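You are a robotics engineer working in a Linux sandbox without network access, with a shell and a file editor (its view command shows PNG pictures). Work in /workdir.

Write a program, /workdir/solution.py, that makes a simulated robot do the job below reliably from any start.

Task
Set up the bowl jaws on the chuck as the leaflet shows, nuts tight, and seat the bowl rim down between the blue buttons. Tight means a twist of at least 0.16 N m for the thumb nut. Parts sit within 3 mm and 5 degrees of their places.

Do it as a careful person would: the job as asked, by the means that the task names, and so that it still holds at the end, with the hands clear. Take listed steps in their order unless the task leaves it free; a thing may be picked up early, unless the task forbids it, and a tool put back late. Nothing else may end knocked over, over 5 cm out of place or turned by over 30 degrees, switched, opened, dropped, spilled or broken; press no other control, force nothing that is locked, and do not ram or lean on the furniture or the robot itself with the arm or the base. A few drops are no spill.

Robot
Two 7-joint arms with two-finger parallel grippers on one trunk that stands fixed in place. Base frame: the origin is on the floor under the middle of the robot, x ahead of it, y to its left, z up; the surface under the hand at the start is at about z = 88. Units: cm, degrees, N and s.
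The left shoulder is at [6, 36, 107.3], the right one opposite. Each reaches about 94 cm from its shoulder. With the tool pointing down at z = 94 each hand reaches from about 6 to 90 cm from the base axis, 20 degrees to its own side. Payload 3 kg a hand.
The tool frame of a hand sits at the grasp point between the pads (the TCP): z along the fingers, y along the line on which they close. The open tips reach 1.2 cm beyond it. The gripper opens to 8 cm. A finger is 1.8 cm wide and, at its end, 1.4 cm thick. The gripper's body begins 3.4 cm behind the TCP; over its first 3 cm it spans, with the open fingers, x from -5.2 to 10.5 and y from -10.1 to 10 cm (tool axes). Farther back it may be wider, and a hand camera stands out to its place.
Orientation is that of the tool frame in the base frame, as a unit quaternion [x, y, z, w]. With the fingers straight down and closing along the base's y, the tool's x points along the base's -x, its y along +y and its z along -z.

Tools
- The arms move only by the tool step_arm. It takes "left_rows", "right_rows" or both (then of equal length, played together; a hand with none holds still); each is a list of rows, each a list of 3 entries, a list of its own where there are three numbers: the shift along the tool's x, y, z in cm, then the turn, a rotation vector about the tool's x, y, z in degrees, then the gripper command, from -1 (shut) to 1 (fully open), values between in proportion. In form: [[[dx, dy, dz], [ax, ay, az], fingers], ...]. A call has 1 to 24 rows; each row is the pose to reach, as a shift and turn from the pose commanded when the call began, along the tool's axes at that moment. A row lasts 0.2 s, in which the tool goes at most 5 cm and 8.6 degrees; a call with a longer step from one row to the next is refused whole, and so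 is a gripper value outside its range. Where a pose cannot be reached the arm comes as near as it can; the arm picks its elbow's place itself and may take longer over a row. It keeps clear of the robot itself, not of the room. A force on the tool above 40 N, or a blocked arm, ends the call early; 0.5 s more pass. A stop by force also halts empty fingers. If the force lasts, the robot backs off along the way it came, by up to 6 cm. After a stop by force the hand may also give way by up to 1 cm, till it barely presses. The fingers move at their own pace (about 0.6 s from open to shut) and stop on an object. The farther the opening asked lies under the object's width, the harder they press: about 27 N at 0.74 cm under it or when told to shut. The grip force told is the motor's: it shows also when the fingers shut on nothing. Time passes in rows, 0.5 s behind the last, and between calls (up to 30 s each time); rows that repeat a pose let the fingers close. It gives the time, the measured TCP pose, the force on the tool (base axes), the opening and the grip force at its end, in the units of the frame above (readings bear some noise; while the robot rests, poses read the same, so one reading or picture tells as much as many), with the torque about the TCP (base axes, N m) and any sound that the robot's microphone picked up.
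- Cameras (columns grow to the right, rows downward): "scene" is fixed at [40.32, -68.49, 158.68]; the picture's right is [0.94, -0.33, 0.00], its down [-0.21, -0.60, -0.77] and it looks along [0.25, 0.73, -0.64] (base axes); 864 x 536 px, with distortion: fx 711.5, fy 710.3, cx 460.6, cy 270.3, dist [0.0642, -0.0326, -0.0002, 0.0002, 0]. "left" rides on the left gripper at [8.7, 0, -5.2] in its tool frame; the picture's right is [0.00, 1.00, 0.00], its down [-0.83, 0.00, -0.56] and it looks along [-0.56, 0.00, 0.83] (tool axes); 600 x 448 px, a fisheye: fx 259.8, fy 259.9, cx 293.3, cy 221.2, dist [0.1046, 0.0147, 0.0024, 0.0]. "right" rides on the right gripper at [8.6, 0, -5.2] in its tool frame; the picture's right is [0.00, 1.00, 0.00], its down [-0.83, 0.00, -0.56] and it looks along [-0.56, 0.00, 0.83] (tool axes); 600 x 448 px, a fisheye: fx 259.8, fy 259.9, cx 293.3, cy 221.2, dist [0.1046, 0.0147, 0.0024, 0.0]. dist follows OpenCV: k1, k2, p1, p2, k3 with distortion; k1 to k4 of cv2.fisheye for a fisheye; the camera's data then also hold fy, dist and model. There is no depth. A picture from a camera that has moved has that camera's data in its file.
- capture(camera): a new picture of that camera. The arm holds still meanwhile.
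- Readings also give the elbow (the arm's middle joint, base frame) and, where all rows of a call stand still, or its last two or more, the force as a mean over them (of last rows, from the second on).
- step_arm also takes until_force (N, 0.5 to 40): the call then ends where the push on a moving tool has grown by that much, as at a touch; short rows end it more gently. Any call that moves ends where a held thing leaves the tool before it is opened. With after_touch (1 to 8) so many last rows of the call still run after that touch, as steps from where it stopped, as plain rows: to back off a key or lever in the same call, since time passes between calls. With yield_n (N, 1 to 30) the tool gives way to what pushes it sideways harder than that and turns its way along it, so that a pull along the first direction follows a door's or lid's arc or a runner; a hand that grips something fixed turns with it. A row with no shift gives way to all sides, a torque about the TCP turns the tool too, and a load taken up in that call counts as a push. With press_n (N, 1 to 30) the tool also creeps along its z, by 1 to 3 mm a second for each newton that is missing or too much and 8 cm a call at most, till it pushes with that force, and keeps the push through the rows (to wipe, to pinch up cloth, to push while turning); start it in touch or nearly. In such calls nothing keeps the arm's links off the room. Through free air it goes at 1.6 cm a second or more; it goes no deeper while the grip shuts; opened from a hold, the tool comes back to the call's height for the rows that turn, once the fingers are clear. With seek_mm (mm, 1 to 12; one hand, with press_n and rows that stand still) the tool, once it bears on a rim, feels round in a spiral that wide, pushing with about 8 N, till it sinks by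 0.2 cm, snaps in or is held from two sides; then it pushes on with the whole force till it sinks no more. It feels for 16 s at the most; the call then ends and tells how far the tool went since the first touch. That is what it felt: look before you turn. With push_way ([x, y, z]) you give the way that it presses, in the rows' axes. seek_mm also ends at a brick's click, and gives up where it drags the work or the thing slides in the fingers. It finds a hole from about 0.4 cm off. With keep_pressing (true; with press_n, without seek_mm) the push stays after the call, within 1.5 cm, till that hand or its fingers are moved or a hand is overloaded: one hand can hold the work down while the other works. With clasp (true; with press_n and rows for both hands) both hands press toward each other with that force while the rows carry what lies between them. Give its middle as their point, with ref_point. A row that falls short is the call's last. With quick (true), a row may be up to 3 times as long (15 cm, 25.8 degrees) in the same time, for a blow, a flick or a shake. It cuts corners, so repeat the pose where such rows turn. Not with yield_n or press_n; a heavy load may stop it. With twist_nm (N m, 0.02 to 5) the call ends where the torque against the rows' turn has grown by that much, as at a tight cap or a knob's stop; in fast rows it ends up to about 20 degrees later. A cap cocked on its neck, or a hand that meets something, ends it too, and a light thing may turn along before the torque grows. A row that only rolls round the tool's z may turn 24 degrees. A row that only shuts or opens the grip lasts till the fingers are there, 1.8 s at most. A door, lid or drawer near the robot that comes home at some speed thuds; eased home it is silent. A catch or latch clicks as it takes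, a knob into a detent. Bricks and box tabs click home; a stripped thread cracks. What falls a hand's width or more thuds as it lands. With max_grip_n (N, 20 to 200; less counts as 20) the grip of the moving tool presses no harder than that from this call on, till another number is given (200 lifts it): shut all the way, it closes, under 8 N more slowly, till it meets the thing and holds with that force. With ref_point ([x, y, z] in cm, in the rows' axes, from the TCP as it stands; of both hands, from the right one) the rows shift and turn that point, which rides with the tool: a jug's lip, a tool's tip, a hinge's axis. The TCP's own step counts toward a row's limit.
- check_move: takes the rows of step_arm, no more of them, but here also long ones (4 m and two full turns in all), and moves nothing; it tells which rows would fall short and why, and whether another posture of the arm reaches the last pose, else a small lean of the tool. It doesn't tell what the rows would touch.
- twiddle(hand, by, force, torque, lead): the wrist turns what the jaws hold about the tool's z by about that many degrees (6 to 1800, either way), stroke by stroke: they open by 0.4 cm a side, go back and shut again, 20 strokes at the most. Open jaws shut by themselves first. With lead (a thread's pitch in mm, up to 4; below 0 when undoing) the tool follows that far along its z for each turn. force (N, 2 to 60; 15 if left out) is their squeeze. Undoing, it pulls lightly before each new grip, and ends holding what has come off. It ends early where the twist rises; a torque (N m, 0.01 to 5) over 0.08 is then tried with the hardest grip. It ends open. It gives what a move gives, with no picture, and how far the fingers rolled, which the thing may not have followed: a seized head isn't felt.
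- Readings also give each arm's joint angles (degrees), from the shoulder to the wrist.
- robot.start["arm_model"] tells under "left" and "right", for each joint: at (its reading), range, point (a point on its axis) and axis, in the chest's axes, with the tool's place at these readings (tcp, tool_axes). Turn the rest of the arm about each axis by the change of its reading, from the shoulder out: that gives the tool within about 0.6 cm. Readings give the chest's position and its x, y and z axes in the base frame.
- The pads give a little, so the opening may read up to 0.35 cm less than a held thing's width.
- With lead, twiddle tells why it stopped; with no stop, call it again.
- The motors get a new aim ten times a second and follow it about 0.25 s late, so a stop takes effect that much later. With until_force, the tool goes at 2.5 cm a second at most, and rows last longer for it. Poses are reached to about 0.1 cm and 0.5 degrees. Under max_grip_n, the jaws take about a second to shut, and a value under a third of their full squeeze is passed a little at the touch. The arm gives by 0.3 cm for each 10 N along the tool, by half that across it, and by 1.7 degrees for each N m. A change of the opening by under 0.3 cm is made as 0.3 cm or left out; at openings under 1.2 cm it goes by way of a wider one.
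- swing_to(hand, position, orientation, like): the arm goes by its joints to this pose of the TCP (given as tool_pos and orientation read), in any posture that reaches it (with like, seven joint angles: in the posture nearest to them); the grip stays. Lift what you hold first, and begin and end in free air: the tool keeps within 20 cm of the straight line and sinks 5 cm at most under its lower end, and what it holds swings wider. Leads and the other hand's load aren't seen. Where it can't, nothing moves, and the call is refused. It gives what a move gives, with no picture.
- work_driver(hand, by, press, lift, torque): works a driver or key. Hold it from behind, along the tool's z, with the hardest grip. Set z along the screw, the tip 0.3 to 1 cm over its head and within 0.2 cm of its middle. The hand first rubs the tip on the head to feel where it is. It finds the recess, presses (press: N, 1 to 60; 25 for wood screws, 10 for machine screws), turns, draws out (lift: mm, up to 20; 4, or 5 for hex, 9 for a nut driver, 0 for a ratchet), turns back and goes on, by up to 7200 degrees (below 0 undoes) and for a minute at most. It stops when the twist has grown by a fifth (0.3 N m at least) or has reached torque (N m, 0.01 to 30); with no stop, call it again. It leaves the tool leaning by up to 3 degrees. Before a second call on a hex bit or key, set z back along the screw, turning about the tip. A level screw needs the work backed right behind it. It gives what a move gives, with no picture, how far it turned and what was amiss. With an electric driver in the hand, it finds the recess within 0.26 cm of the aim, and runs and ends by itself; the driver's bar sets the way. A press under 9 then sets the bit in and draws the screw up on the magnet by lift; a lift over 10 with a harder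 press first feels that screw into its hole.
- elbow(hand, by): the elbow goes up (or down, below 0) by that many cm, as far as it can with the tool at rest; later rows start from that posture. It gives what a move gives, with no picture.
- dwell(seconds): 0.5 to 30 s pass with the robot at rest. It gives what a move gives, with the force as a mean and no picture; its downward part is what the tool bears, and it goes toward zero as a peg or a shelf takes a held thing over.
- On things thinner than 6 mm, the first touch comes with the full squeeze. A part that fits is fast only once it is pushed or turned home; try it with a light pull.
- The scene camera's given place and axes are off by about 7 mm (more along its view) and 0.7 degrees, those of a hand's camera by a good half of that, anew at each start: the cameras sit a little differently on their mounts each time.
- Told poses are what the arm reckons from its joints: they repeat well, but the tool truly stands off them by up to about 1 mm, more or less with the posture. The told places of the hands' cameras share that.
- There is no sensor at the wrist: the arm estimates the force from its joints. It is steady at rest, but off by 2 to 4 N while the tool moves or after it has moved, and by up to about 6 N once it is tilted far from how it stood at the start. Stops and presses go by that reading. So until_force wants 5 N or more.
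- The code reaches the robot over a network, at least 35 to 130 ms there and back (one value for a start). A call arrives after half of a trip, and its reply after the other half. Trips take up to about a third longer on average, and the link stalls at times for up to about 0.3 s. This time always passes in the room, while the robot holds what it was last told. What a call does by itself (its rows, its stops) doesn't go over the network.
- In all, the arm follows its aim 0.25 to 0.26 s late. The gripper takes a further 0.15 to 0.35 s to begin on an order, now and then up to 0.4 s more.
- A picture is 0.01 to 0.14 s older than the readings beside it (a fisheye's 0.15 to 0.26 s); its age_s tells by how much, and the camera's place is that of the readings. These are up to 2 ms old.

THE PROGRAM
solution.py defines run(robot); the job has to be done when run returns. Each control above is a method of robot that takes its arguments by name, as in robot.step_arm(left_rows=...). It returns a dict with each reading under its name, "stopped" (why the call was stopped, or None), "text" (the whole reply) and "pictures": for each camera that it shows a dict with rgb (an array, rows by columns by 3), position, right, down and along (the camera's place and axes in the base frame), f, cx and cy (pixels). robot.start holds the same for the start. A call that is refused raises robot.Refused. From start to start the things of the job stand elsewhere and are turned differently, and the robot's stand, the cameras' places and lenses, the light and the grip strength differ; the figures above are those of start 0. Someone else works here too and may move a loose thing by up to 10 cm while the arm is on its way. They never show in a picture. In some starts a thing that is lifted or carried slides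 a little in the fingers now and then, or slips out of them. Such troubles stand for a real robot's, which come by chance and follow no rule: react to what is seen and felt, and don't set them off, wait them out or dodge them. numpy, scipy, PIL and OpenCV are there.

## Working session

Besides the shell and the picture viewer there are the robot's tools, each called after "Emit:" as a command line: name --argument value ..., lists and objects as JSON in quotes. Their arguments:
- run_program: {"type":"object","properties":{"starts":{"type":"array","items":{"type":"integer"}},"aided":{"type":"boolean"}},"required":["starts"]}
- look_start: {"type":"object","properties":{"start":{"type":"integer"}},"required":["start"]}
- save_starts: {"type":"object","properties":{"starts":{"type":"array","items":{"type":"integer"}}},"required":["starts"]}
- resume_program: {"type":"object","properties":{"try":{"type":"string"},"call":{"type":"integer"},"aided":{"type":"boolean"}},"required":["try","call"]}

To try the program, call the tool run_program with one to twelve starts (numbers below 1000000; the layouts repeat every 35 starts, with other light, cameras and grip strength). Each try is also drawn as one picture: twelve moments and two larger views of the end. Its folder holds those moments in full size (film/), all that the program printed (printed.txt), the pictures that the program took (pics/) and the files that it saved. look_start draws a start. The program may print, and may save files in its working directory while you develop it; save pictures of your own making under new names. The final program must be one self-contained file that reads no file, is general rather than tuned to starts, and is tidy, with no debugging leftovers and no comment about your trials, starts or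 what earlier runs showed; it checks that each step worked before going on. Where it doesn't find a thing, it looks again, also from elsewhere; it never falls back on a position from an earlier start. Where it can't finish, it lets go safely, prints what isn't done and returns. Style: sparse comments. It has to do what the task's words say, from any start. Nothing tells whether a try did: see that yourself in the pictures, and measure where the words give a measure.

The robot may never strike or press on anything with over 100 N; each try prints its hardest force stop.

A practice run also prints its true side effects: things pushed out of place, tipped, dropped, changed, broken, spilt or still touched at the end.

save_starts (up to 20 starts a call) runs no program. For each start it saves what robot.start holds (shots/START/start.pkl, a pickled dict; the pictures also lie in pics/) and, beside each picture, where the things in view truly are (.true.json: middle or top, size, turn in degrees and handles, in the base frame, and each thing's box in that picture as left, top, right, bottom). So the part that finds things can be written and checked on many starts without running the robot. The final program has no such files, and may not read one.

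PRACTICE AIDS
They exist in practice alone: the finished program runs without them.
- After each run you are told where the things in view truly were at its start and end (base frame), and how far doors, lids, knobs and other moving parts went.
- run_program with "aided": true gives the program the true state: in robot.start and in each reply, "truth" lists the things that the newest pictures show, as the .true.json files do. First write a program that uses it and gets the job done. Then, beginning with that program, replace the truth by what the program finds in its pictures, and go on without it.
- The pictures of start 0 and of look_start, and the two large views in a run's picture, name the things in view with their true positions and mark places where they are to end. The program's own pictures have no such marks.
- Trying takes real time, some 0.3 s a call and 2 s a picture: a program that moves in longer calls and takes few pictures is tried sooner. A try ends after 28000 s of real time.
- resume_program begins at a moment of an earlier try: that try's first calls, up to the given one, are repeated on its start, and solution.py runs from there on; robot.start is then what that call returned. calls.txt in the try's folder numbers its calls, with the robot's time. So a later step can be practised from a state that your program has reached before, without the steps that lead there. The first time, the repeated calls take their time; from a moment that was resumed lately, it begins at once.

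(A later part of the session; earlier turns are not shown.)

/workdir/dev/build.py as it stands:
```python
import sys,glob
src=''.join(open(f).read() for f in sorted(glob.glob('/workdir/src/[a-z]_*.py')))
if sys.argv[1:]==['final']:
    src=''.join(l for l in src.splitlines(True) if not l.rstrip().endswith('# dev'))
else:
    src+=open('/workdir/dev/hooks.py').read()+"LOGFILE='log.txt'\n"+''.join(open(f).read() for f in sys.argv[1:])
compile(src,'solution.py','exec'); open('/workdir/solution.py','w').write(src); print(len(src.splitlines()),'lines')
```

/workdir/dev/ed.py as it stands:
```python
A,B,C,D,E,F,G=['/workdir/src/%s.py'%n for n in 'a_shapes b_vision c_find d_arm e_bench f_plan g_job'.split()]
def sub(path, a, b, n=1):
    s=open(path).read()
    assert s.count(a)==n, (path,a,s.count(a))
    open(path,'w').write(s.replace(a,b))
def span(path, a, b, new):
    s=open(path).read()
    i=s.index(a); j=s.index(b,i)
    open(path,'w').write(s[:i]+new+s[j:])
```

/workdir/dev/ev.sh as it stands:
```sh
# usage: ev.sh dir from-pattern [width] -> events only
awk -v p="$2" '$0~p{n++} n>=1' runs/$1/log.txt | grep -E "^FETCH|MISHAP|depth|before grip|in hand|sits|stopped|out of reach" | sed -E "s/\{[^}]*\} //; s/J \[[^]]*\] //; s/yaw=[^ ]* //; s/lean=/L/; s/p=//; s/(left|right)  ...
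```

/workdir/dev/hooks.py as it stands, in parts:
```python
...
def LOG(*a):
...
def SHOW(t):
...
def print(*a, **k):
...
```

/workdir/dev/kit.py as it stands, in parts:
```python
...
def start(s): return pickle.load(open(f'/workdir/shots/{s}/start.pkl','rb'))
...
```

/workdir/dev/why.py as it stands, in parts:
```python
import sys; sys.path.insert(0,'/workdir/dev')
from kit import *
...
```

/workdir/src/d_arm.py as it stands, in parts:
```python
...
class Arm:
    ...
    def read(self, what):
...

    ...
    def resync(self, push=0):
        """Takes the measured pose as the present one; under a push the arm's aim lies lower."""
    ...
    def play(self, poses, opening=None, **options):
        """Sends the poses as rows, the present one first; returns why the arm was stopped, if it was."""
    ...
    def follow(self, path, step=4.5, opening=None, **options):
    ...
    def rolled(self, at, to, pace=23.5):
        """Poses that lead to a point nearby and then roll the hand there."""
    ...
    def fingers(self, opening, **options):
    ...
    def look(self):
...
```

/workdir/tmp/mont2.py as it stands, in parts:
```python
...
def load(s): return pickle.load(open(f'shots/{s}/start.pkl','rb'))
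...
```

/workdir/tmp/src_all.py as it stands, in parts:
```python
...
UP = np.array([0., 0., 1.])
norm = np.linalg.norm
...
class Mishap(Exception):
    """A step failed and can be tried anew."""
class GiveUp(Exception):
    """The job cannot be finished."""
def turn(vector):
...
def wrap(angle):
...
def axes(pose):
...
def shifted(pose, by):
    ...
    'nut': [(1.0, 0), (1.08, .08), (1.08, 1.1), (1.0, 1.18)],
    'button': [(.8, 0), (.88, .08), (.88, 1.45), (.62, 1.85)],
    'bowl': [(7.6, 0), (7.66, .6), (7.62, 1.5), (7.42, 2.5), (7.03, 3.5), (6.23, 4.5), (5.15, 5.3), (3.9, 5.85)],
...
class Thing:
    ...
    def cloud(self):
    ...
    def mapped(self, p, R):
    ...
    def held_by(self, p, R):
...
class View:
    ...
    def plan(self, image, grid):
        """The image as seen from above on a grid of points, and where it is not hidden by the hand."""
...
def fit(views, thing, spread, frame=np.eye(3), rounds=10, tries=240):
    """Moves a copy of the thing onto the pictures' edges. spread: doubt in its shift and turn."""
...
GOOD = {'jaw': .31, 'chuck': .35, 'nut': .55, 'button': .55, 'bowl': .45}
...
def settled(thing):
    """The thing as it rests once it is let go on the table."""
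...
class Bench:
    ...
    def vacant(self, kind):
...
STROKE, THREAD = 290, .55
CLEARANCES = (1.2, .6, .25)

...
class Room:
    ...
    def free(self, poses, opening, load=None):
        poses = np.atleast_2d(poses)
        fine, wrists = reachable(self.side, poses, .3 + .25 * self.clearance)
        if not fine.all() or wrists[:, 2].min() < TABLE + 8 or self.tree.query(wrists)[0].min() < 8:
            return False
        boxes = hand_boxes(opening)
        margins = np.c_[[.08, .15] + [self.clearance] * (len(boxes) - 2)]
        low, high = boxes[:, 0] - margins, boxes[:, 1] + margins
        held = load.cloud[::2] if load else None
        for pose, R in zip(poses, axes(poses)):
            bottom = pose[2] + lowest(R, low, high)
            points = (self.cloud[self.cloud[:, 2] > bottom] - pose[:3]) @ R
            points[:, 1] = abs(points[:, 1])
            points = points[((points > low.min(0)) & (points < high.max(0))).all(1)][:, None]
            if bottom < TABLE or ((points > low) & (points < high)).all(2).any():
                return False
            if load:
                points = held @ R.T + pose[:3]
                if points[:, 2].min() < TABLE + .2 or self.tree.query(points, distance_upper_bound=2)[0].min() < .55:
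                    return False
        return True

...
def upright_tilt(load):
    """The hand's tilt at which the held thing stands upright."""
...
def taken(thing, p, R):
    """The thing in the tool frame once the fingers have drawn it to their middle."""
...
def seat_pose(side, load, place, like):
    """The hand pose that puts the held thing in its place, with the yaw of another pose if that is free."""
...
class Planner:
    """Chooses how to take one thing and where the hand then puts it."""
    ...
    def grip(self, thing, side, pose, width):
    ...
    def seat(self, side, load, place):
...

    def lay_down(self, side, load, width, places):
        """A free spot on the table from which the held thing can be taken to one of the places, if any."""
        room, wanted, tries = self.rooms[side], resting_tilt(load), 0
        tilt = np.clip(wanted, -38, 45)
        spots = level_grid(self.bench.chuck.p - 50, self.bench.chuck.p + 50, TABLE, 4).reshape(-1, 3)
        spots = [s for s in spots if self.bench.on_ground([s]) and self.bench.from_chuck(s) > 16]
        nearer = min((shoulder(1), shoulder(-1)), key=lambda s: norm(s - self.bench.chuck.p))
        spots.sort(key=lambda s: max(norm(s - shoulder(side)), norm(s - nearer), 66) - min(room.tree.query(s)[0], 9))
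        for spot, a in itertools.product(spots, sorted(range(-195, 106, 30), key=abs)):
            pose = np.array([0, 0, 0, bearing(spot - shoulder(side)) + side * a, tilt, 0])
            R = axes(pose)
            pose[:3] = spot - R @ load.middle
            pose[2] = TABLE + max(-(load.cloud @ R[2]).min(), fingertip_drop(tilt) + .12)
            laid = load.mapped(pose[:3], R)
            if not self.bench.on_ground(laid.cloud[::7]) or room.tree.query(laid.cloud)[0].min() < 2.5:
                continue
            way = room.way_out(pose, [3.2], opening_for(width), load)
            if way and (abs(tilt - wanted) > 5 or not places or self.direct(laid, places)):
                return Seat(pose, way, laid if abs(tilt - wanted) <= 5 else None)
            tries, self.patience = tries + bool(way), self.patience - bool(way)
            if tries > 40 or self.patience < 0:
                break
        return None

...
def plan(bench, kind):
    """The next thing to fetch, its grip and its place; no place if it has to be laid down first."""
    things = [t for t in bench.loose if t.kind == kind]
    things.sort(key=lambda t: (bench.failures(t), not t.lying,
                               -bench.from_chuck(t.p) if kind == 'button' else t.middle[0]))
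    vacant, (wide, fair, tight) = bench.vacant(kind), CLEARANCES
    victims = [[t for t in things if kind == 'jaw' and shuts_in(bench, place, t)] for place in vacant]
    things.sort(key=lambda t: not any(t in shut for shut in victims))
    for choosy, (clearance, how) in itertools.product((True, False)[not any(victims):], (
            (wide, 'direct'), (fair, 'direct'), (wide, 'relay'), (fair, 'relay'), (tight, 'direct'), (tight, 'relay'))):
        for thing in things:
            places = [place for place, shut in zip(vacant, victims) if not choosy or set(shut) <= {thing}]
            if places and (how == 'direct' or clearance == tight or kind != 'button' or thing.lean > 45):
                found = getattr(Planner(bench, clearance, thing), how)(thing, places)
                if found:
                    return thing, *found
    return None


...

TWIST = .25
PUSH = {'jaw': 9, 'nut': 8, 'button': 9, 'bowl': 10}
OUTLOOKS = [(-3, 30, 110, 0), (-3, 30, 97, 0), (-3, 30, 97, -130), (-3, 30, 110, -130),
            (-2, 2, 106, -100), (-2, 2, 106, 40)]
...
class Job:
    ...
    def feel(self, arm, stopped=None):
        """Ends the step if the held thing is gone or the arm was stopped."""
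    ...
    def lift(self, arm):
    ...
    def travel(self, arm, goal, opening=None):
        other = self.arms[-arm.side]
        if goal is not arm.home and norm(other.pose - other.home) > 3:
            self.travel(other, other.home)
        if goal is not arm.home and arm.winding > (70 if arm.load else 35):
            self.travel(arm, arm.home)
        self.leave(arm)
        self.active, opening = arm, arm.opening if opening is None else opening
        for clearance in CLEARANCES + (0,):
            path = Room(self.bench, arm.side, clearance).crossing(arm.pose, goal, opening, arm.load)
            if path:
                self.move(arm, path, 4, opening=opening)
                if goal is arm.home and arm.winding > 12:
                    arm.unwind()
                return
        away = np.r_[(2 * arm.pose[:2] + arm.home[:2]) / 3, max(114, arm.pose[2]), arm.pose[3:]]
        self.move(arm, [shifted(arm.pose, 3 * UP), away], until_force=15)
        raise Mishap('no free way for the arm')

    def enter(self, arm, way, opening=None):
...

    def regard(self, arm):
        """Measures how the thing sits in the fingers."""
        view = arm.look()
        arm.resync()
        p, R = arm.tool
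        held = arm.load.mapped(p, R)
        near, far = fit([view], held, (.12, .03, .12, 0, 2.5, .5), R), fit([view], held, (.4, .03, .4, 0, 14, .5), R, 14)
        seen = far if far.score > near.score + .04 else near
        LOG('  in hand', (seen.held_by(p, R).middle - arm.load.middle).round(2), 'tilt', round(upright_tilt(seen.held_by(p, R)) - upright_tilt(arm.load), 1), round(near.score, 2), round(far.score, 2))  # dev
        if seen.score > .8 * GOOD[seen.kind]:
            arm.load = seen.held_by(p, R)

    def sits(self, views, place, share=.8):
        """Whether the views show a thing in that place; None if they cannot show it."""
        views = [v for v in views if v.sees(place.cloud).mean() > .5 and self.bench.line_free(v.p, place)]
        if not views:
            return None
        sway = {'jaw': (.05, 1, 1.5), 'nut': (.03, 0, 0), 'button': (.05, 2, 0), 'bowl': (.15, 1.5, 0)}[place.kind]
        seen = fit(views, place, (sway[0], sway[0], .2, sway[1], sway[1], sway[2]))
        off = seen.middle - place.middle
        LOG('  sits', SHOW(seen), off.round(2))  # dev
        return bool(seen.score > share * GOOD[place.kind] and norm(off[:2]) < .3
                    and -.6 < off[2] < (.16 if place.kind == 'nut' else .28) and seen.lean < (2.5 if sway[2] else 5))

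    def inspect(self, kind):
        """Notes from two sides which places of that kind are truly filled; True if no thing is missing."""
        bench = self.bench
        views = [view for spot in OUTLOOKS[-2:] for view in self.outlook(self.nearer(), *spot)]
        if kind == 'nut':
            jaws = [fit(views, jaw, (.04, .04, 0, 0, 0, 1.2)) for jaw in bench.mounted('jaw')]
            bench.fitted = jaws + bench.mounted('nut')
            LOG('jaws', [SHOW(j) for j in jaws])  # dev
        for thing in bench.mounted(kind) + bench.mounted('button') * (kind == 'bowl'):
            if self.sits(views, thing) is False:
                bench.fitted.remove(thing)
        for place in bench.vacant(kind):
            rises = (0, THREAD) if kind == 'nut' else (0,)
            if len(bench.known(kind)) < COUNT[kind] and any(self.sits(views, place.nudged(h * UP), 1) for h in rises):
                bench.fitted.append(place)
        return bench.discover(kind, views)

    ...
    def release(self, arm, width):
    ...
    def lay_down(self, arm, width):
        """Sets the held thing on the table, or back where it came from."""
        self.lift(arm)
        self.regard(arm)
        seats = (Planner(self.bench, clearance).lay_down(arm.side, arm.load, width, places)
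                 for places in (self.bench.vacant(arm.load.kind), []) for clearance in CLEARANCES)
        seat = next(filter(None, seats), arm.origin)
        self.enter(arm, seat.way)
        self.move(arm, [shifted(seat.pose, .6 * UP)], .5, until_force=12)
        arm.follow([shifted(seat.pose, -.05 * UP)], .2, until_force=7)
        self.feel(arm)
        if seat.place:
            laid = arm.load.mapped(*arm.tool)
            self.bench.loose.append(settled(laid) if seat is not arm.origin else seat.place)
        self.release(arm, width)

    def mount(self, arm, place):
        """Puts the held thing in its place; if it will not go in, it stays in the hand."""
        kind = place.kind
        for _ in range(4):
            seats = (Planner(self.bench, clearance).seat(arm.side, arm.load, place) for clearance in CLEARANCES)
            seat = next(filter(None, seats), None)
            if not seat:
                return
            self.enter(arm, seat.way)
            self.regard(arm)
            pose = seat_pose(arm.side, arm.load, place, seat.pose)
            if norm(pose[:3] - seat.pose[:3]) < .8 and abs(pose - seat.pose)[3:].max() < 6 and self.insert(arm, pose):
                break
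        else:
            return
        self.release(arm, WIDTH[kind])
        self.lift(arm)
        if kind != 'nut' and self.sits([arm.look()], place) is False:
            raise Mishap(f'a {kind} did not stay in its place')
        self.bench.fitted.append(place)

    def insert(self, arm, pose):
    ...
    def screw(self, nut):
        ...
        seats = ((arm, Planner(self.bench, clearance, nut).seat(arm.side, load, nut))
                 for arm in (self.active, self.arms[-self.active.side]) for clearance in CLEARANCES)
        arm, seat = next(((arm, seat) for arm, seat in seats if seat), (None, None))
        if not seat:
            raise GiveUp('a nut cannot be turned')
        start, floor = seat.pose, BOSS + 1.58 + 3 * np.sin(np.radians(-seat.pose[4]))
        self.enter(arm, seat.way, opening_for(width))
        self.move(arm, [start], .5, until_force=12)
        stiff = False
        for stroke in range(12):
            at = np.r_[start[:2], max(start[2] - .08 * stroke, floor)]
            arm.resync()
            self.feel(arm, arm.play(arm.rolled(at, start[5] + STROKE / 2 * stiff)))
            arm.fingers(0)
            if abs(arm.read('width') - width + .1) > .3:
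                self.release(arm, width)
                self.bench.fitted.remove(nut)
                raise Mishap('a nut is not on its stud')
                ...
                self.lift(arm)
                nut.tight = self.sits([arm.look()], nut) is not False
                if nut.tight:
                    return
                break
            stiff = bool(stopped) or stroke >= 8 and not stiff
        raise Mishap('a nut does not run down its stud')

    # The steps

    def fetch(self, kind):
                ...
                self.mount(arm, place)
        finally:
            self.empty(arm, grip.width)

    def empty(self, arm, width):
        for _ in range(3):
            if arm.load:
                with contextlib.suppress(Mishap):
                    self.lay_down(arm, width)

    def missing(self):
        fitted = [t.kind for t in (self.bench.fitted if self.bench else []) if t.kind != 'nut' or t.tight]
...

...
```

Emit:
run_program --starts '[36,41,58]'

```text
start 36: the program ran to its end; ended at 1662 s after 790 calls; force stops 0; side effects: none; picture: runs/023_start36/film.png
truly, at the start (base frame, cm): flat jaw middle [64.0, 29.2, 89.0], turned -92.0 degrees; flat jaw middle [61.3, 15.5, 89.0], turned -90.0 degrees; flat jaw middle [88.2, 30.2, 89.0], turned -95.0 degrees; flat jaw middle [88.7, 13.1, 89.0], turned -81.0 degrees; jaw button middle [58.6, -22.3, 90.0], turned -179.0 degrees; jaw button middle [58.7, -27.1, 90.0], turned -179.0 degrees; jaw button middle [58.8, -31.9, 90.0], turned -179.0 degrees; jaw button middle [58.8, -36.7, 90.0], turned -179.0 degrees; jaw button middle [63.4, -22.3, 90.0], turned -179.0 degrees; jaw button middle [63.5, -27.1, 90.0], turned -179.0 degrees; jaw button middle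 [63.6, -31.9, 90.0], turned -179.0 degrees; jaw button middle [63.6, -36.7, 90.0], turned -179.0 degrees; upturned cherry bowl middle [76.3, -30.4, 91.6], turned 176.0 degrees; thumb nut middle [64.6, -42.8, 88.6], turned -172.0 degrees; thumb nut middle [71.8, -43.5, 88.6], turned -178.0 degrees; thumb nut middle [79.4, -43.5, 88.6], turned 175.0 degrees
truly, at the end (base frame, cm): flat jaw middle [70.6, -11.3, 97.9], turned -90.0 degrees; flat jaw middle [76.9, -5.0, 97.9], turned 0.0 degrees; flat jaw middle [64.3, -5.0, 97.9], turned 180.0 degrees; flat jaw middle [70.6, 1.3, 97.9], turned 90.0 degrees; jaw button middle [62.7, -8.3, 98.2], turned -168.0 degrees; jaw button middle [78.5, -8.3, 98.2], turned 172.0 degrees; jaw button middle [67.2, 3.0, 98.2], turned 94.0 degrees; jaw button middle [73.9, 3.0, 98.2], turned -34.0 degrees; jaw button middle [62.7, -1.7, 98.2], turned 167.0 degrees; jaw button middle [67.3, -13.0, 98.2], turned -174.0 degrees; jaw button middle [73.9, -13.0, 98.2], turned 164.0 degrees; jaw button middle [78.6, -1.7, 98.2], turned -23.0 degrees; upturned cherry bowl middle [70.7, -5.0, 101.3], turned -163.0 degrees; thumb nut middle [74.9, -5.0, 99.5], turned 7.0 degrees; thumb nut middle [70.6, -9.3, 99.5], turned -64.0 degrees; thumb nut middle [70.6, -0.7, 99.5], turned 42.0 degrees
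Jaws, nuts, buttons and bowl are in place.

start 41: the program ran to its end; ended at 1478 s after 684 calls; force stops 0; side effects: none; picture: runs/023_start41/film.png
truly, at the start (base frame, cm): flat jaw middle [67.1, 41.3, 89.0], turned -68.0 degrees; flat jaw middle [67.3, 24.7, 89.0], turned -103.0 degrees; flat jaw middle [87.1, 40.0, 89.0], turned -94.0 degrees; flat jaw middle [91.2, 26.6, 89.0], turned -96.0 degrees; jaw button middle [64.1, -10.1, 90.0], turned -176.0 degrees; jaw button middle [64.4, -14.9, 90.0], turned -176.0 degrees; jaw button middle [64.7, -19.7, 90.0], turned -176.0 degrees; jaw button middle [65.1, -24.5, 90.0], turned -176.0 degrees; jaw button middle [68.8, -9.8, 90.0], turned -176.0 degrees; jaw button middle [69.2, -14.6, 90.0], turned -176.0 degrees; jaw button middle [69.5, -19.4, 90.0], turned -176.0 degrees; jaw button middle [69.9, -24.2, 90.0], turned -176.0 degrees; upturned cherry bowl middle [82.3, -14.9, 91.6], turned 174.0 degrees; thumb nut middle [66.0, -30.1, 88.6], turned 146.0 degrees; thumb nut middle [78.0, -36.2, 88.6], turned -123.0 degrees; thumb nut middle [84.2, -32.6, 88.6], turned -170.0 degrees
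truly, at the end (base frame, cm): flat jaw middle [81.9, 5.0, 97.9], turned 0.0 degrees; flat jaw middle [75.6, 11.3, 97.9], turned 90.0 degrees; flat jaw middle [75.6, -1.3, 97.9], turned -90.0 degrees; flat jaw middle [69.3, 5.0, 97.9], turned -180.0 degrees; jaw button middle [78.9, -2.9, 98.2], turned -161.0 degrees; jaw button middle [72.3, -2.9, 98.2], turned 179.0 degrees; jaw button middle [67.6, 1.7, 98.2], turned -169.0 degrees; jaw button middle [83.5, 1.7, 98.2], turned 160.0 degrees; jaw button middle [72.3, 13.0, 98.2], turned 121.0 degrees; jaw button middle [67.6, 8.4, 98.2], turned -125.0 degrees; upturned cherry bowl middle [75.7, 5.0, 101.3], turned -180.0 degrees
truly, parts that move: top far drawer unit drawer slides from 0 (shut) to 445 (open) mm: 0 at the start, 0 to 0 on the way, 0 at the end
Jaws, nuts, buttons and bowl are in place.

start 58: the program ran to its end; ended at 1275 s after 586 calls; force stops 0; side effects: none; picture: runs/023_start58/film.png
truly, at the start (base frame, cm): flat jaw middle [63.6, 31.1, 89.0], turned -92.0 degrees; flat jaw middle [61.6, 15.9, 89.0], turned -104.0 degrees; flat jaw middle [84.4, 32.1, 89.0], turned -92.0 degrees; flat jaw middle [89.7, 12.6, 89.0], turned -92.0 degrees; jaw button middle [58.4, -13.1, 90.0], turned -176.0 degrees; jaw button middle [58.7, -17.9, 90.0], turned -176.0 degrees; jaw button middle [59.1, -22.7, 90.0], turned -176.0 degrees; jaw button middle [59.4, -27.5, 90.0], turned -176.0 degrees; jaw button middle [63.2, -12.8, 90.0], turned -176.0 degrees; jaw button middle [63.5, -17.6, 90.0], turned -176.0 degrees; jaw button middle [63.9, -22.4, 90.0], turned -176.0 degrees; jaw button middle [64.2, -27.1, 90.0], turned -176.0 degrees; upturned cherry bowl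 middle [76.5, -20.9, 91.6], turned -176.0 degrees; thumb nut middle [62.5, -41.6, 88.6], turned 86.0 degrees; thumb nut middle [76.4, -36.0, 88.6], turned -174.0 degrees; thumb nut middle [87.7, -42.9, 88.6], turned -45.0 degrees
truly, at the end (base frame, cm): flat jaw middle [70.6, -11.4, 97.9], turned -90.0 degrees; flat jaw middle [76.9, -5.0, 97.9], turned 0.0 degrees; flat jaw middle [70.6, 1.2, 97.9], turned 90.0 degrees; flat jaw middle [64.3, -5.0, 97.9], turned 180.0 degrees; jaw button middle [73.9, -13.0, 98.2], turned -52.0 degrees; jaw button middle [62.6, -1.8, 98.2], turned 175.0 degrees; jaw button middle [67.4, 2.9, 98.2], turned -129.0 degrees; jaw button middle [73.9, 2.8, 98.2], turned -42.0 degrees; jaw button middle [67.3, -13.0, 98.2], turned 171.0 degrees; jaw button middle [62.6, -8.4, 98.2], turned -148.0 degrees; jaw button middle [78.5, -8.3, 98.2], turned 164.0 degrees; jaw button middle [78.5, -1.7, 98.2], turned -31.0 degrees; upturned cherry bowl middle [70.6, -5.1, 101.3], turned 154.0 degrees; thumb nut middle [74.9, -5.0, 99.5], turned -101.0 degrees; thumb nut middle [70.6, -9.3, 99.5], turned -18.0 degrees; thumb nut middle [66.3, -5.0, 99.5], turned 125.0 degrees
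Jaws, nuts, buttons and bowl are in place.
```

```bash
cd /workdir && cat > dev/nutlog.py <<'EOF'
import sys,re
for d in sys.argv[1:]:
    out=d[-7:]
    for l in open(f'/workdir/runs/{d}/log.txt'):
        w=l.split()
        if w[:1]==['stroke']:
            if w[1]=='0': out+='\n  '
            m=float(w[3]); last=(f'{w[1]}:{w[2]}{"!" if w[5]=="True" else ""}', m, w[5]=='True' or int(w[1])>5)
        if w[:1]==['free'] and last[2]: out+=f'{last[0]}({last[1]-float(w[1]):.2f}) '
        if w[:1]==['MISHAP']: out+='['+' '.join(w[1:])[:48].replace('stopped in row','ST')+'] '
    print(out)
EOF
python dev/nutlog.py 023_start36 023_start41 023_start58; cat tmp/l.txt | grep -E "FAIL|!|TOPPLE|Error" | cut -c1-220; grep -E "^jaws" runs/022_start37/log.txt | cut -c1-330;  grep -E "sits jaw|chuck" runs/022_start37/log.txt | cut -c1-100 | head -6
```

```text
start36
  6:272!(0.09) 7:145!(0.09) 
  4:56!(0.02) 6:99!(0.00) 7:205(-0.02) 8:53!(0.01) 9:205(0.02) 10:213!(0.01) 11:205(-0.06) [a nut does not run down its stud] 
  0:253!(0.04) 1:164!(-0.17) 
  2:111!(-0.02) 4:106!(0.01) 6:290(0.00) 7:87!(0.00) 8:205(-0.01) 9:290(-0.01) 10:205(-0.03) 11:81!(-0.04) [a nut does not run down its stud] 
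  0:108!(0.05) 2:66!(0.14) 3:154!(-0.18) 
  0:137!(0.03) 3:178!(-0.03) 5:290!(-0.01) 6:205(-0.05) 7:290(0.01) 8:290(-0.03) 9:205(-0.07) 10:290(0.12) 11:154!(-0.23) [a button did not stay in its place] [a button did not stay in its place] [a button did not stay in its place] [a button did not stay in its place] [a button did not stay in its place] 
start41
  1:180!(0.04) 6:290(0.13) 7:290(-0.03) 8:208!(0.22) 9:163!(-0.08) 
  3:120!(0.03) 6:290(-0.02) 7:290(0.00) 8:290(-0.13) 9:166!(-0.04) 
  6:288!(-0.03) 7:150!(-0.04) 
  6:290(-0.02) 7:240!(0.32) 8:148!(-0.17) [a button did not stay in its place] 
start58
  6:245!(0.07) 7:157!(-0.22) 
  6:251!(-0.27) 7:162!(-0.24) 
  6:274!(-0.11) 7:146!(0.12) 
  6:248!(0.00) 7:160!(-0.14) 
35 | L0 L0 L0 L0 | R0 R0 R0> L0 R-22> L0 | L0 L0 L0 !NOSEAT[ 60. -14.  90.] L0 R0 L0 R-8 | R-8 3s
43 | L0 L0 L0 L-8 | L0 R0 R0 R0> L0 | L0 L0 !NOSEAT[55. -5. 90.] L0 L0 L-15 L28 L28 | R-8 10s
44 | L0 L0 L0 L15 | R0/-5 R0/-2 R0 R40>!C L0 | R-22/68 L0 L0 L-8 L0 R0 R-8 L28 | R8 7s
62 | L0 L0 L0 L-8e> L0 | R0/-4 R0/-2 R-15>m L0 FAIL[array([ 95., -19.,  88.])] | L0 L0 L0 L0 L0 L0 L0 L-8 | L-8 13s
jaws ['jaw p=[70.49 10.21 96.9 ] yaw=-1.8 lean=0.0 s=0.46', 'jaw p=[70.49 10.1  96.9 ] yaw=89.5 lean=0.0 s=0.44', 'jaw p=[70.61 10.13 96.9 ] yaw=-91.4 lean=0.0 s=0.47', 'jaw p=[70.52 10.12 96.9 ] yaw=179.9 lean=0.0 s=0.47']
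   chuck p=[70.54  9.9  88.  ] yaw=-0.0 lean=0.0 s=0.50
   chuck p=[70.53 10.11 88.  ] yaw=-0.1 lean=0.0 s=0.50
  sits jaw p=[70.53 10.11 96.86] yaw=-0.2 lean=0.2 s=0.46 [-0.   -0.02 -0.04]
  sits jaw p=[70.56 10.05 96.9 ] yaw=90.0 lean=0.3 s=0.46 [ 0.02 -0.07 -0.01]
  sits jaw p=[70.6  10.13 96.86] yaw=-90.5 lean=0.3 s=0.47 [ 0.04  0.02 -0.05]
  sits jaw p=[70.54 10.13 96.91] yaw=-179.8 lean=0.2 s=0.52 [ 0.01 -0.    0.02]
```

```bash
cd /workdir && python - <<'EOF'
import sys; sys.path.insert(0,'/workdir/dev')
from ed import *
span(G,"        stiff = False\n","    # The steps",'''        turns, stiff, trying = 0, 0, False
        for _ in range(24):
            at = np.r_[start[:2], max(start[2] - turns / 10, floor)]
            first, sweep, pace, twist = (STROKE / 2, 60, 2.8, .22) if trying else (0, STROKE, 23.5, .27)
            arm.resync()
            self.feel(arm, arm.play(arm.rolled(at, start[5] + first)))
            arm.fingers(0)
            if abs(arm.read('width') - width + .1) > .3:
                self.release(arm, width)
                self.bench.fitted.remove(nut)
                raise Mishap('a nut is not on its stud')
            stopped = arm.play(arm.rolled(at - .08 * UP, start[5] + first + sweep, pace), twist_nm=twist)
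            LOG('  stroke', _, round(arm.pose[5] - start[5]), arm.read('moment')[2], arm.read('width'), bool(stopped))  # dev
            turns += (arm.pose[5] - start[5] - first) / 360
            self.release(arm, width)
            LOG('   free', arm.read('moment')[2])  # dev
            if stopped and 'torque' not in stopped:
                raise Mishap(stopped)
            stiff = stiff + 1 if stopped and trying else 0
            trying = bool(stopped) or turns > 10 * THREAD and not trying
            if stiff == 2:
                self.lift(arm)
                nut.tight = self.sits([arm.look()], nut) is not False
                break
        if not nut.tight:
            raise Mishap('a nut does not run down its stud')

''')
sub(G,"TWIST = .25\n","")
EOF
sh dev/ev.sh 023_start36 "FETCH button" 125 | grep -B4 -A0 '!!' | head -30;  sh dev/ev.sh 023_start41 "FETCH button" 125 | grep -B4 '!!'
cat > /tmp/t.py <<'EOF'
import sys; sys.path.insert(0,'/workdir/dev')
from why import *
for n in ('35button','43button'):
    B,kind=pickle.load(open(f'/workdir/tmp/fail{n}.pkl','rb'))
    t,g,place=plan(B,kind); print(t.p.round(1),g.side,g.pose.round(1),place and place.p.round(1))
    B.loose.remove(t); load=taken(t,g.pose[:3],axes(g.pose))
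    print([bool(Planner(B,m).seat(g.side,load,place)) for m in CLEARANCES], load.p.round(2), upright_tilt(load))
EOF
python /tmp/t.py
```

```text
 depth 0.5
 r 1239.6 8 [67.23 2.56 100. 77.46 -1.29 -0.21] err [-0.04 0.41 -0.75] [0.5 -0.1 0.1] F [0.1, -0.7, 1.6] w 1.65 the right too
 depth -0.25
 sits b [67.21 3.23 97.57] L5.7 s=0.95 [-0.04 0.18 -0.13]
!! a b did not stay in its place
--
 depth 0.51
 r 1435.0 8 [67.29 2.62 99.99 77.46 -2.44 0.37] err [-0.07 0.36 -0.76] [0.3 -0.3 -0.2] F [-2.1, -1.0, 3.5] w 1.67 the right t
 depth -0.25
 sits b [67.22 3.21 97.57] L5.7 s=0.93 [-0.02 0.17 -0.13]
!! a b did not stay in its place
--
 bg b [67.21 3.02 97.7] L0.0 s=0.85 [0.01 -0.01 0.]
 in hand [-0.25 0.07 0.21] tilt -2.4 0.88 0.9
 depth -0.12
 sits b [67.26 3.21 97.53] L5.2 s=0.97 [0.01 0.17 -0.17]
!! a b did not stay in its place
--
 bg b [67.23 3. 97.7] L0.0 s=0.95 [-0.01 0.03 0.]
 in hand [-0.31 0.06 0.21] tilt -2.3 0.84 0.87
 depth -0.1
 sits b [67.24 3.19 97.54] L5.9 s=0.94 [-0. 0.14 -0.17]
!! a b did not stay in its place
--
 depth 0.42
 r 1552.1 8 [67.2 2.36 99.98 77.46 -4.86 -0.28] err [-0.04 0.44 -0.66] [0.3 -0.5 0.2] F [-1.8, -1.1, 1.4] w 1.67 the right to
 depth -0.24
 sits b [67.23 3.2 97.53] L5.4 s=0.93 [-0.02 0.16 -0.17]
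!! a b did not stay in its place
 depth 0.67
 l 1135.3 8 [83.37 9.03 100.27 -79.69 -31.35 0.02] err [0.1 -0.8 -0.69] [-0.7 -0.6 0.4] F [-4.3, -1.5, 0.6] w 1.66 the left t
 depth -0.02
 sits b [83.58 8.16 97.66] L5.8 s=0.94 [0.01 -0.17 -0.04]
!! a b did not stay in its place
[ 60.4 -13.7  89.5] 1 [ 60.4 -13.7  91.1 -40.    0.    0. ] [78.5  6.7 97.7]
[False, False, False] [0.   0.   1.55] -7.016709298534875e-15
[54.8 -5.2 89.5] 1 [ 54.8  -5.2  91.1 -90.    0.    0. ] [78.5  6.7 97.7]
[False, False, False] [0.   0.   1.55] -7.016709298534876e-15
```

```bash
cd /workdir && python - <<'EOF'
import sys; sys.path.insert(0,'/workdir/dev')
from ed import *
sub(A,"'button': [(.8, 0), (.88, .08), (.88, 1.45), (.62, 1.85)],","'button': [(.79, 0), (.87, .08), (.87, 1.44), (.61, 1.83)],")
sub(F,"distance_upper_bound=2)[0].min() < .55:","distance_upper_bound=2)[0].min() < gap:")
sub(F,"        held = load.cloud[::2] if load else None\n","        held, gap = load.cloud[::2] if load else None, min(.55, .3 + self.clearance)\n")
sub(F,"CLEARANCES = (1.2, .6, .25)","CLEARANCES = (1.2, .6, .25, .05)")
sub(F,"(wide, fair, tight) = bench.vacant(kind), CLEARANCES","(wide, fair, tight, _) = bench.vacant(kind), CLEARANCES")
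sub(G,"CLEARANCES + (0,)","CLEARANCES")
span(G,"    def regard(self","    def sits(",'''    def regard(self, arm):
        """Measures how far the held thing has slid down or turned between the fingers."""
        view = arm.look()
        arm.resync()
        p, R = arm.tool
        held, frame = arm.load.mapped(p, R), R @ turn([0, -arm.origin.pose[4], 0])
        near = fit([view], held, (.03, .03, .12, 0, 1.5, .5), frame)
        far = fit([view], held, (.15, .03, .5, 0, 14, .5), frame, 14)
        seen = far if far.score > near.score + .06 else near
        LOG('  in hand', (seen.held_by(p, R).middle - arm.load.middle).round(2), 'tilt', round(wrap(upright_tilt(seen.held_by(p, R)) - upright_tilt(arm.load)), 1), round(near.score, 2), round(far.score, 2))  # dev
        if seen.score > .8 * GOOD[seen.kind]:
            arm.load = seen.held_by(p, R)

''')
span(G,"        sway = {'jaw'","    def inspect(",'''        play, tip, spin, aside, above, lean = SITTING[place.kind]
        seen = fit(views, place, (play, play, .2, tip, tip, spin))
        off = seen.middle - place.middle
        LOG('  sits', SHOW(seen), off.round(2))  # dev
        return bool(seen.score > share * GOOD[place.kind] and norm(off[:2]) < aside and -.6 < off[2] < above
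                    and seen.lean < lean)

''')
sub(G,"OUTLOOKS = [",'''# The fit's freedom (shift, tip, spin) and the limits (aside, above, lean) for a thing in its place.
SITTING = {'jaw': (.05, 1, 1.5, .3, .28, 2.5), 'nut': (.03, 0, 0, .3, .16, 1),
           'button': (.05, 1.5, 0, .4, .28, 9), 'bowl': (.15, 1.5, 0, .3, .28, 3)}
OUTLOOKS = [''')
span(G,"    def lay_down(self","    def mount(",'''    def lay_down(self, arm, width, back):
        """Sets the held thing on the table, or back where it came from."""
        self.lift(arm)
        self.regard(arm)
        seats = (Planner(self.bench, clearance).lay_down(arm.side, arm.load, width, places)
                 for places in (self.bench.vacant(arm.load.kind), []) for clearance in CLEARANCES)
        seat = arm.origin if back else next(filter(None, seats), arm.origin)
        self.enter(arm, seat.way)
        if not arm.follow([shifted(seat.pose, .6 * UP)], .5, until_force=10):
            arm.follow([shifted(seat.pose, -.05 * UP)], .2, until_force=7)
        self.feel(arm)
        if seat.place:
            self.bench.loose.append(seat.place if seat is arm.origin else settled(arm.load.mapped(*arm.tool)))
        self.release(arm, width)

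''')
span(G,"            seats = (Planner(self.bench, clearance).seat(arm.side, arm.load, place) for","            seat = next(filter",'''            seats = (Planner(self.bench, clearance).seat(arm.side, arm.load, where)
                     for where in [place] + self.bench.vacant(kind) for clearance in CLEARANCES)
''')
sub(G,"            pose = seat_pose(arm.side, arm.load, place, seat.pose)\n","            place, pose = seat.place, seat_pose(arm.side, arm.load, seat.place, seat.pose)\n")
span(G,"        finally:","    def missing(",'''        finally:
            for _ in range(4):
                if arm.load:
                    with contextlib.suppress(Mishap):
                        self.lay_down(arm, grip.width, back=kind == 'button' and place is not None)
            if arm.load:
                raise GiveUp(f'a {kind} cannot be put down')

''')
EOF
cat > /tmp/t.py <<'EOF'
import sys; sys.path.insert(0,'/workdir/dev')
from kit import *
R=axes([0,0,0,30,-28,0]); print((R@turn([0,28,0]))[:,2])
EOF
python /tmp/t.py; python dev/build.py
```

```text
[-0. -0. -1.]
1410 lines
```

Emit:
run_program --starts '[44,50,66,43,48,56]'

```text
start 44: the program ran to its end; ended at 204 s after 94 calls; force stops 0; side effects: none; picture: runs/024_start44/film.png
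truly, at the start (base frame, cm): flat jaw middle [63.9, 39.3, 89.0], turned -87.0 degrees; flat jaw middle [62.5, 19.4, 89.0], turned -96.0 degrees; flat jaw middle [86.3, 40.2, 89.0], turned -101.0 degrees; flat jaw middle [83.8, 23.1, 89.0], turned -84.0 degrees; jaw button middle [58.7, -7.6, 90.0], turned 166.0 degrees; jaw button middle [57.6, -12.2, 90.0], turned 166.0 degrees; jaw button middle [56.5, -16.9, 90.0], turned 166.0 degrees; jaw button middle [53.9, -25.0, 88.9], turned 168.0 degrees; jaw button middle [63.4, -8.7, 90.0], turned 166.0 degrees; jaw button middle [62.3, -13.4, 90.0], turned 166.0 degrees; jaw button middle [61.1, -18.0, 90.0], turned 166.0 degrees; jaw button middle [60.0, -22.7, 90.0], turned 166.0 degrees; upturned cherry bowl middle [75.7, -18.5, 91.6], turned 176.0 degrees; thumb nut middle [68.1, -31.6, 88.6], turned -46.0 degrees; thumb nut middle [70.2, -36.3, 88.6], turned 175.0 degrees; thumb nut middle [77.1, -36.4, 88.6], turned -164.0 degrees
truly, at the end (base frame, cm): flat jaw middle [70.6, 11.3, 97.9], turned 90.0 degrees; flat jaw middle [76.9, 5.0, 97.9], turned 0.0 degrees; flat jaw middle [70.5, -1.3, 97.9], turned -91.0 degrees; flat jaw middle [93.2, 22.4, 89.0], turned -85.0 degrees; jaw button middle [58.7, -7.6, 90.0], turned 166.0 degrees; jaw button middle [57.6, -12.2, 90.0], turned 166.0 degrees; jaw button middle [56.5, -16.9, 90.0], turned 166.0 degrees; jaw button middle [53.9, -25.0, 88.9], turned 168.0 degrees; jaw button middle [63.4, -8.7, 90.0], turned 166.0 degrees; jaw button middle [62.3, -13.4, 90.0], turned 166.0 degrees; jaw button middle [61.1, -18.0, 90.0], turned 166.0 degrees; jaw button middle [60.0, -22.7, 90.0], turned 166.0 degrees; upturned cherry bowl middle [75.7, -18.5, 91.6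], turned 176.0 degrees; thumb nut middle [68.1, -31.6, 88.6], turned -46.0 degrees; thumb nut middle [70.2, -36.3, 88.6], turned 175.0 degrees; thumb nut middle [77.1, -36.4, 88.6], turned -164.0 degrees
Stopped: no further jaw is in sight and within reach. Not fitted: 1 x jaw, 4 x nut, 8 x button, 1 x bowl

start 50: the program ran to its end; ended at 1016 s after 448 calls; force stops 0; side effects: none; picture: runs/024_start50/film.png
truly, at the start (base frame, cm): flat jaw middle [65.5, 50.6, 89.0], turned -87.0 degrees; flat jaw middle [68.4, 30.8, 89.0], turned -75.0 degrees; flat jaw middle [92.1, 51.4, 89.0], turned -91.0 degrees; flat jaw middle [94.3, 37.1, 89.0], turned -95.0 degrees; jaw button middle [63.9, 4.9, 90.0], turned 179.0 degrees; jaw button middle [63.9, 0.1, 90.0], turned 179.0 degrees; jaw button middle [63.8, -4.7, 90.0], turned 179.0 degrees; jaw button middle [63.8, -9.5, 90.0], turned 179.0 degrees; jaw button middle [68.7, 4.9, 90.0], turned 179.0 degrees; jaw button middle [68.7, 0.1, 90.0], turned 179.0 degrees; jaw button middle [68.6, -4.7, 90.0], turned 179.0 degrees; jaw button middle [68.6, -9.5, 90.0], turned 179.0 degrees; upturned cherry bowl middle [80.6, -10.2, 91.6], turned -177.0 degrees; thumb nut middle [69.3, -17.4, 88.6], turned 81.0 degrees; thumb nut middle [66.3, -24.0, 88.6], turned 164.0 degrees; thumb nut middle [73.9, -22.3, 88.6], turned -161.0 degrees
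truly, at the end (base frame, cm): flat jaw middle [81.9, 15.0, 97.9], turned 1.0 degrees; flat jaw middle [75.6, 21.3, 97.9], turned 89.0 degrees; flat jaw middle [75.6, 8.7, 97.9], turned -89.0 degrees; flat jaw middle [69.3, 15.0, 97.9], turned -180.0 degrees; jaw button middle [63.9, 4.9, 90.0], turned 179.0 degrees; jaw button middle [63.9, 0.1, 90.0], turned 179.0 degrees; jaw button middle [63.8, -4.7, 90.0], turned 179.0 degrees; jaw button middle [63.8, -9.5, 90.0], turned 179.0 degrees; jaw button middle [68.7, 4.9, 90.0], turned 179.0 degrees; jaw button middle [68.7, 0.1, 90.0], turned 179.0 degrees; jaw button middle [68.6, -4.7, 90.0], turned 179.0 degrees; jaw button middle [68.6, -9.5, 90.0], turned 179.0 degrees; upturned cherry bowl middle [80.6, -10.2, 91.6], turned -177.0 degrees; thumb nut middle [75.6, 19.3, 99.5], turned 89.0 degrees; thumb nut middle [79.9, 15.0, 99.5], turned -86.0 degrees; thumb nut middle [73.9, -22.3, 88.6], turned -161.0 degrees
Stopped: no further nut is in sight and within reach. Not fitted: 1 x nut, 8 x button, 1 x bowl

start 66: the program ran to its end; ended at 1547 s after 699 calls; force stops 0; side effects: none; picture: runs/024_start66/film.png
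truly, at the start (base frame, cm): flat jaw middle [63.1, 40.8, 89.0], turned -89.0 degrees; flat jaw middle [62.2, 20.2, 89.0], turned -62.0 degrees; flat jaw middle [83.6, 41.9, 89.0], turned -116.0 degrees; flat jaw middle [88.0, 26.4, 89.0], turned -87.0 degrees; jaw button middle [56.8, -10.3, 90.0], turned -165.0 degrees; jaw button middle [58.1, -15.0, 90.0], turned -165.0 degrees; jaw button middle [59.4, -19.6, 90.0], turned -165.0 degrees; jaw button middle [60.6, -24.2, 90.0], turned -165.0 degrees; jaw button middle [61.5, -9.1, 90.0], turned -165.0 degrees; jaw button middle [62.7, -13.7, 90.0], turned -165.0 degrees; jaw button middle [64.0, -18.3, 90.0], turned -165.0 degrees; jaw button middle [64.7, -26.9, 88.9], turned -166.0 degrees; upturned cherry bowl middle [77.1, -19.0, 91.6], turned 180.0 degrees; thumb nut middle [63.9, -31.5, 88.6], turned -170.0 degrees; thumb nut middle [68.0, -36.4, 88.6], turned 159.0 degrees; thumb nut middle [69.3, -30.9, 88.6], turned 125.0 degrees
truly, at the end (base frame, cm): flat jaw middle [70.6, 11.2, 97.9], turned 89.0 degrees; flat jaw middle [76.9, 4.9, 97.9], turned -1.0 degrees; flat jaw middle [70.5, -1.4, 97.9], turned -90.0 degrees; flat jaw middle [64.3, 4.9, 97.9], turned 180.0 degrees; jaw button middle [73.8, -3.0, 98.2], turned -145.0 degrees; jaw button middle [62.6, 8.3, 98.2], turned -146.0 degrees; jaw button middle [78.6, 8.2, 98.2], turned -117.0 degrees; jaw button middle [73.9, 12.8, 98.2], turned -145.0 degrees; jaw button middle [67.2, -3.0, 98.2], turned -167.0 degrees; jaw button middle [62.7, 1.7, 98.2], turned -157.0 degrees; jaw button middle [78.5, 1.6, 98.2], turned -145.0 degrees; jaw button middle [67.3, 12.9, 98.2], turned -3.0 degrees; upturned cherry bowl middle [70.5, 5.1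, 101.3], turned -72.0 degrees
Jaws, nuts, buttons and bowl are in place.

start 43: the program ran to its end; ended at 1333 s after 635 calls; force stops 0; side effects: none; picture: runs/024_start43/film.png
truly, at the start (base frame, cm): flat jaw middle [60.5, 45.7, 89.0], turned -93.0 degrees; flat jaw middle [63.6, 31.0, 89.0], turned -77.0 degrees; flat jaw middle [85.1, 46.6, 89.0], turned -179.0 degrees; flat jaw middle [83.4, 30.9, 89.0], turned -93.0 degrees; jaw button middle [55.1, 4.4, 90.0], turned 178.0 degrees; jaw button middle [55.0, -0.4, 90.0], turned 178.0 degrees; jaw button middle [54.8, -5.2, 90.0], turned 178.0 degrees; jaw button middle [54.6, -10.0, 90.0], turned 178.0 degrees; jaw button middle [59.9, 4.2, 90.0], turned 178.0 degrees; jaw button middle [59.8, -0.6, 90.0], turned 178.0 degrees; jaw button middle [59.6, -5.4, 90.0], turned 178.0 degrees; jaw button middle [59.4, -10.2, 90.0], turned 178.0 degrees; upturned cherry bowl middle [72.7, -10.8, 91.6], turned 168.0 degrees; thumb nut middle [56.5, -20.3, 88.6], turned -176.0 degrees; thumb nut middle [72.4, -23.4, 88.6], turned -121.0 degrees; thumb nut middle [78.1, -25.2, 88.6], turned -162.0 degrees
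truly, at the end (base frame, cm): flat jaw middle [76.9, 10.0, 97.9], turned 0.0 degrees; flat jaw middle [70.6, 16.3, 97.9], turned 90.0 degrees; flat jaw middle [64.3, 10.0, 97.9], turned 180.0 degrees; flat jaw middle [70.6, 3.7, 97.9], turned -90.0 degrees; jaw button middle [62.7, 13.3, 98.2], turned 131.0 degrees; jaw button middle [73.9, 2.0, 98.2], turned 126.0 degrees; jaw button middle [78.6, 6.7, 98.2], turned 130.0 degrees; jaw button middle [78.6, 13.3, 98.2], turned -140.0 degrees; jaw button middle [62.7, 6.7, 98.2], turned -89.0 degrees; jaw button middle [67.3, 2.0, 98.2], turned -96.0 degrees; jaw button middle [67.3, 17.9, 98.2], turned 116.0 degrees; upturned cherry bowl middle [70.5, 9.9, 101.3], turned 164.0 degrees
Jaws, nuts, buttons and bowl are in place.

start 48: the program ran to its end; ended at 1236 s after 582 calls; force stops 0; side effects: none; picture: runs/024_start48/film.png
truly, at the start (base frame, cm): flat jaw middle [62.3, 42.1, 89.0], turned -86.0 degrees; flat jaw middle [62.5, 25.2, 89.0], turned 35.0 degrees; flat jaw middle [81.4, 42.5, 89.0], turned -87.0 degrees; flat jaw middle [82.5, 27.5, 89.0], turned -107.0 degrees; jaw button middle [54.5, -8.8, 90.0], turned -175.0 degrees; jaw button middle [55.0, -13.5, 90.0], turned -175.0 degrees; jaw button middle [55.4, -18.3, 90.0], turned -175.0 degrees; jaw button middle [55.8, -23.1, 90.0], turned -175.0 degrees; jaw button middle [59.3, -8.3, 90.0], turned -175.0 degrees; jaw button middle [59.7, -13.1, 90.0], turned -175.0 degrees; jaw button middle [60.2, -17.9, 90.0], turned -175.0 degrees; jaw button middle [60.6, -22.7, 90.0], turned -175.0 degrees; upturned cherry bowl middle [73.7, -11.6, 91.6], turned -180.0 degrees; thumb nut middle [71.3, -35.3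, 88.6], turned -152.0 degrees; thumb nut middle [73.6, -24.1, 88.6], turned -19.0 degrees; thumb nut middle [68.7, -28.2, 88.6], turned -160.0 degrees
truly, at the end (base frame, cm): flat jaw middle [70.6, 11.2, 97.9], turned 90.0 degrees; flat jaw middle [76.9, 5.0, 97.9], turned 1.0 degrees; flat jaw middle [70.6, -1.3, 97.9], turned -90.0 degrees; flat jaw middle [64.3, 4.9, 97.9], turned -180.0 degrees; jaw button middle [73.9, -3.0, 98.2], turned -153.0 degrees; jaw button middle [62.7, 8.2, 98.2], turned -145.0 degrees; jaw button middle [67.3, 12.9, 98.2], turned -139.0 degrees; jaw button middle [67.3, -3.0, 98.2], turned 179.0 degrees; jaw button middle [62.7, 1.7, 98.2], turned -165.0 degrees; jaw button middle [78.6, 1.7, 98.2], turned -175.0 degrees; upturned cherry bowl middle [70.7, 5.0, 101.3], turned 165.0 degrees
Jaws, nuts, buttons and bowl are in place.

start 56: the program ran to its end; ended at 1364 s after 661 calls; force stops 0; side effects: none; picture: runs/024_start56/film.png
truly, at the start (base frame, cm): flat jaw middle [61.1, 30.6, 89.0], turned -98.0 degrees; flat jaw middle [63.2, 14.7, 89.0], turned -98.0 degrees; flat jaw middle [89.0, 30.8, 89.0], turned -104.0 degrees; flat jaw middle [91.1, 15.4, 89.0], turned -94.0 degrees; jaw button middle [56.6, -16.5, 90.0], turned -170.0 degrees; jaw button middle [57.4, -21.2, 90.0], turned -170.0 degrees; jaw button middle [58.2, -25.9, 90.0], turned -170.0 degrees; jaw button middle [59.0, -30.7, 90.0], turned -170.0 degrees; jaw button middle [61.3, -15.7, 90.0], turned -170.0 degrees; jaw button middle [62.1, -20.4, 90.0], turned -170.0 degrees; jaw button middle [62.9, -25.1, 90.0], turned -170.0 degrees; jaw button middle [63.8, -29.9, 90.0], turned -170.0 degrees; upturned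 cherry bowl middle [76.6, -28.7, 91.6], turned 176.0 degrees; thumb nut middle [68.2, -40.3, 88.6], turned 103.0 degrees; thumb nut middle [74.0, -46.3, 88.6], turned -156.0 degrees; thumb nut middle [72.2, -40.1, 88.6], turned -173.0 degrees
truly, at the end (base frame, cm): flat jaw middle [76.9, -5.0, 97.9], turned -1.0 degrees; flat jaw middle [70.6, -11.3, 97.9], turned -89.0 degrees; flat jaw middle [70.6, 1.3, 97.9], turned 89.0 degrees; flat jaw middle [64.3, -5.1, 97.9], turned -180.0 degrees; jaw button middle [73.9, -12.9, 98.2], turned 153.0 degrees; jaw button middle [62.6, -1.8, 98.2], turned -165.0 degrees; jaw button middle [67.4, 3.0, 98.2], turned -148.0 degrees; jaw button middle [73.9, 2.9, 98.2], turned -65.0 degrees; jaw button middle [67.3, -13.0, 98.2], turned 176.0 degrees; jaw button middle [62.7, -8.4, 98.2], turned -179.0 degrees; jaw button middle [78.5, -8.4, 98.2], turned -178.0 degrees; jaw button middle [78.6, -1.7, 98.2], turned -36.0 degrees; upturned cherry bowl middle [70.6, -5.1, 101.3], turned 148.0 degrees; thumb nut middle [74.9, -5.0, 99.5], turned -84.0 degrees; thumb nut middle [70.6, -0.7, 99.5], turned 18.0 degrees; thumb nut middle [70.6, -9.3, 99.5], turned -3.0 degrees
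Jaws, nuts, buttons and bowl are in place.
```

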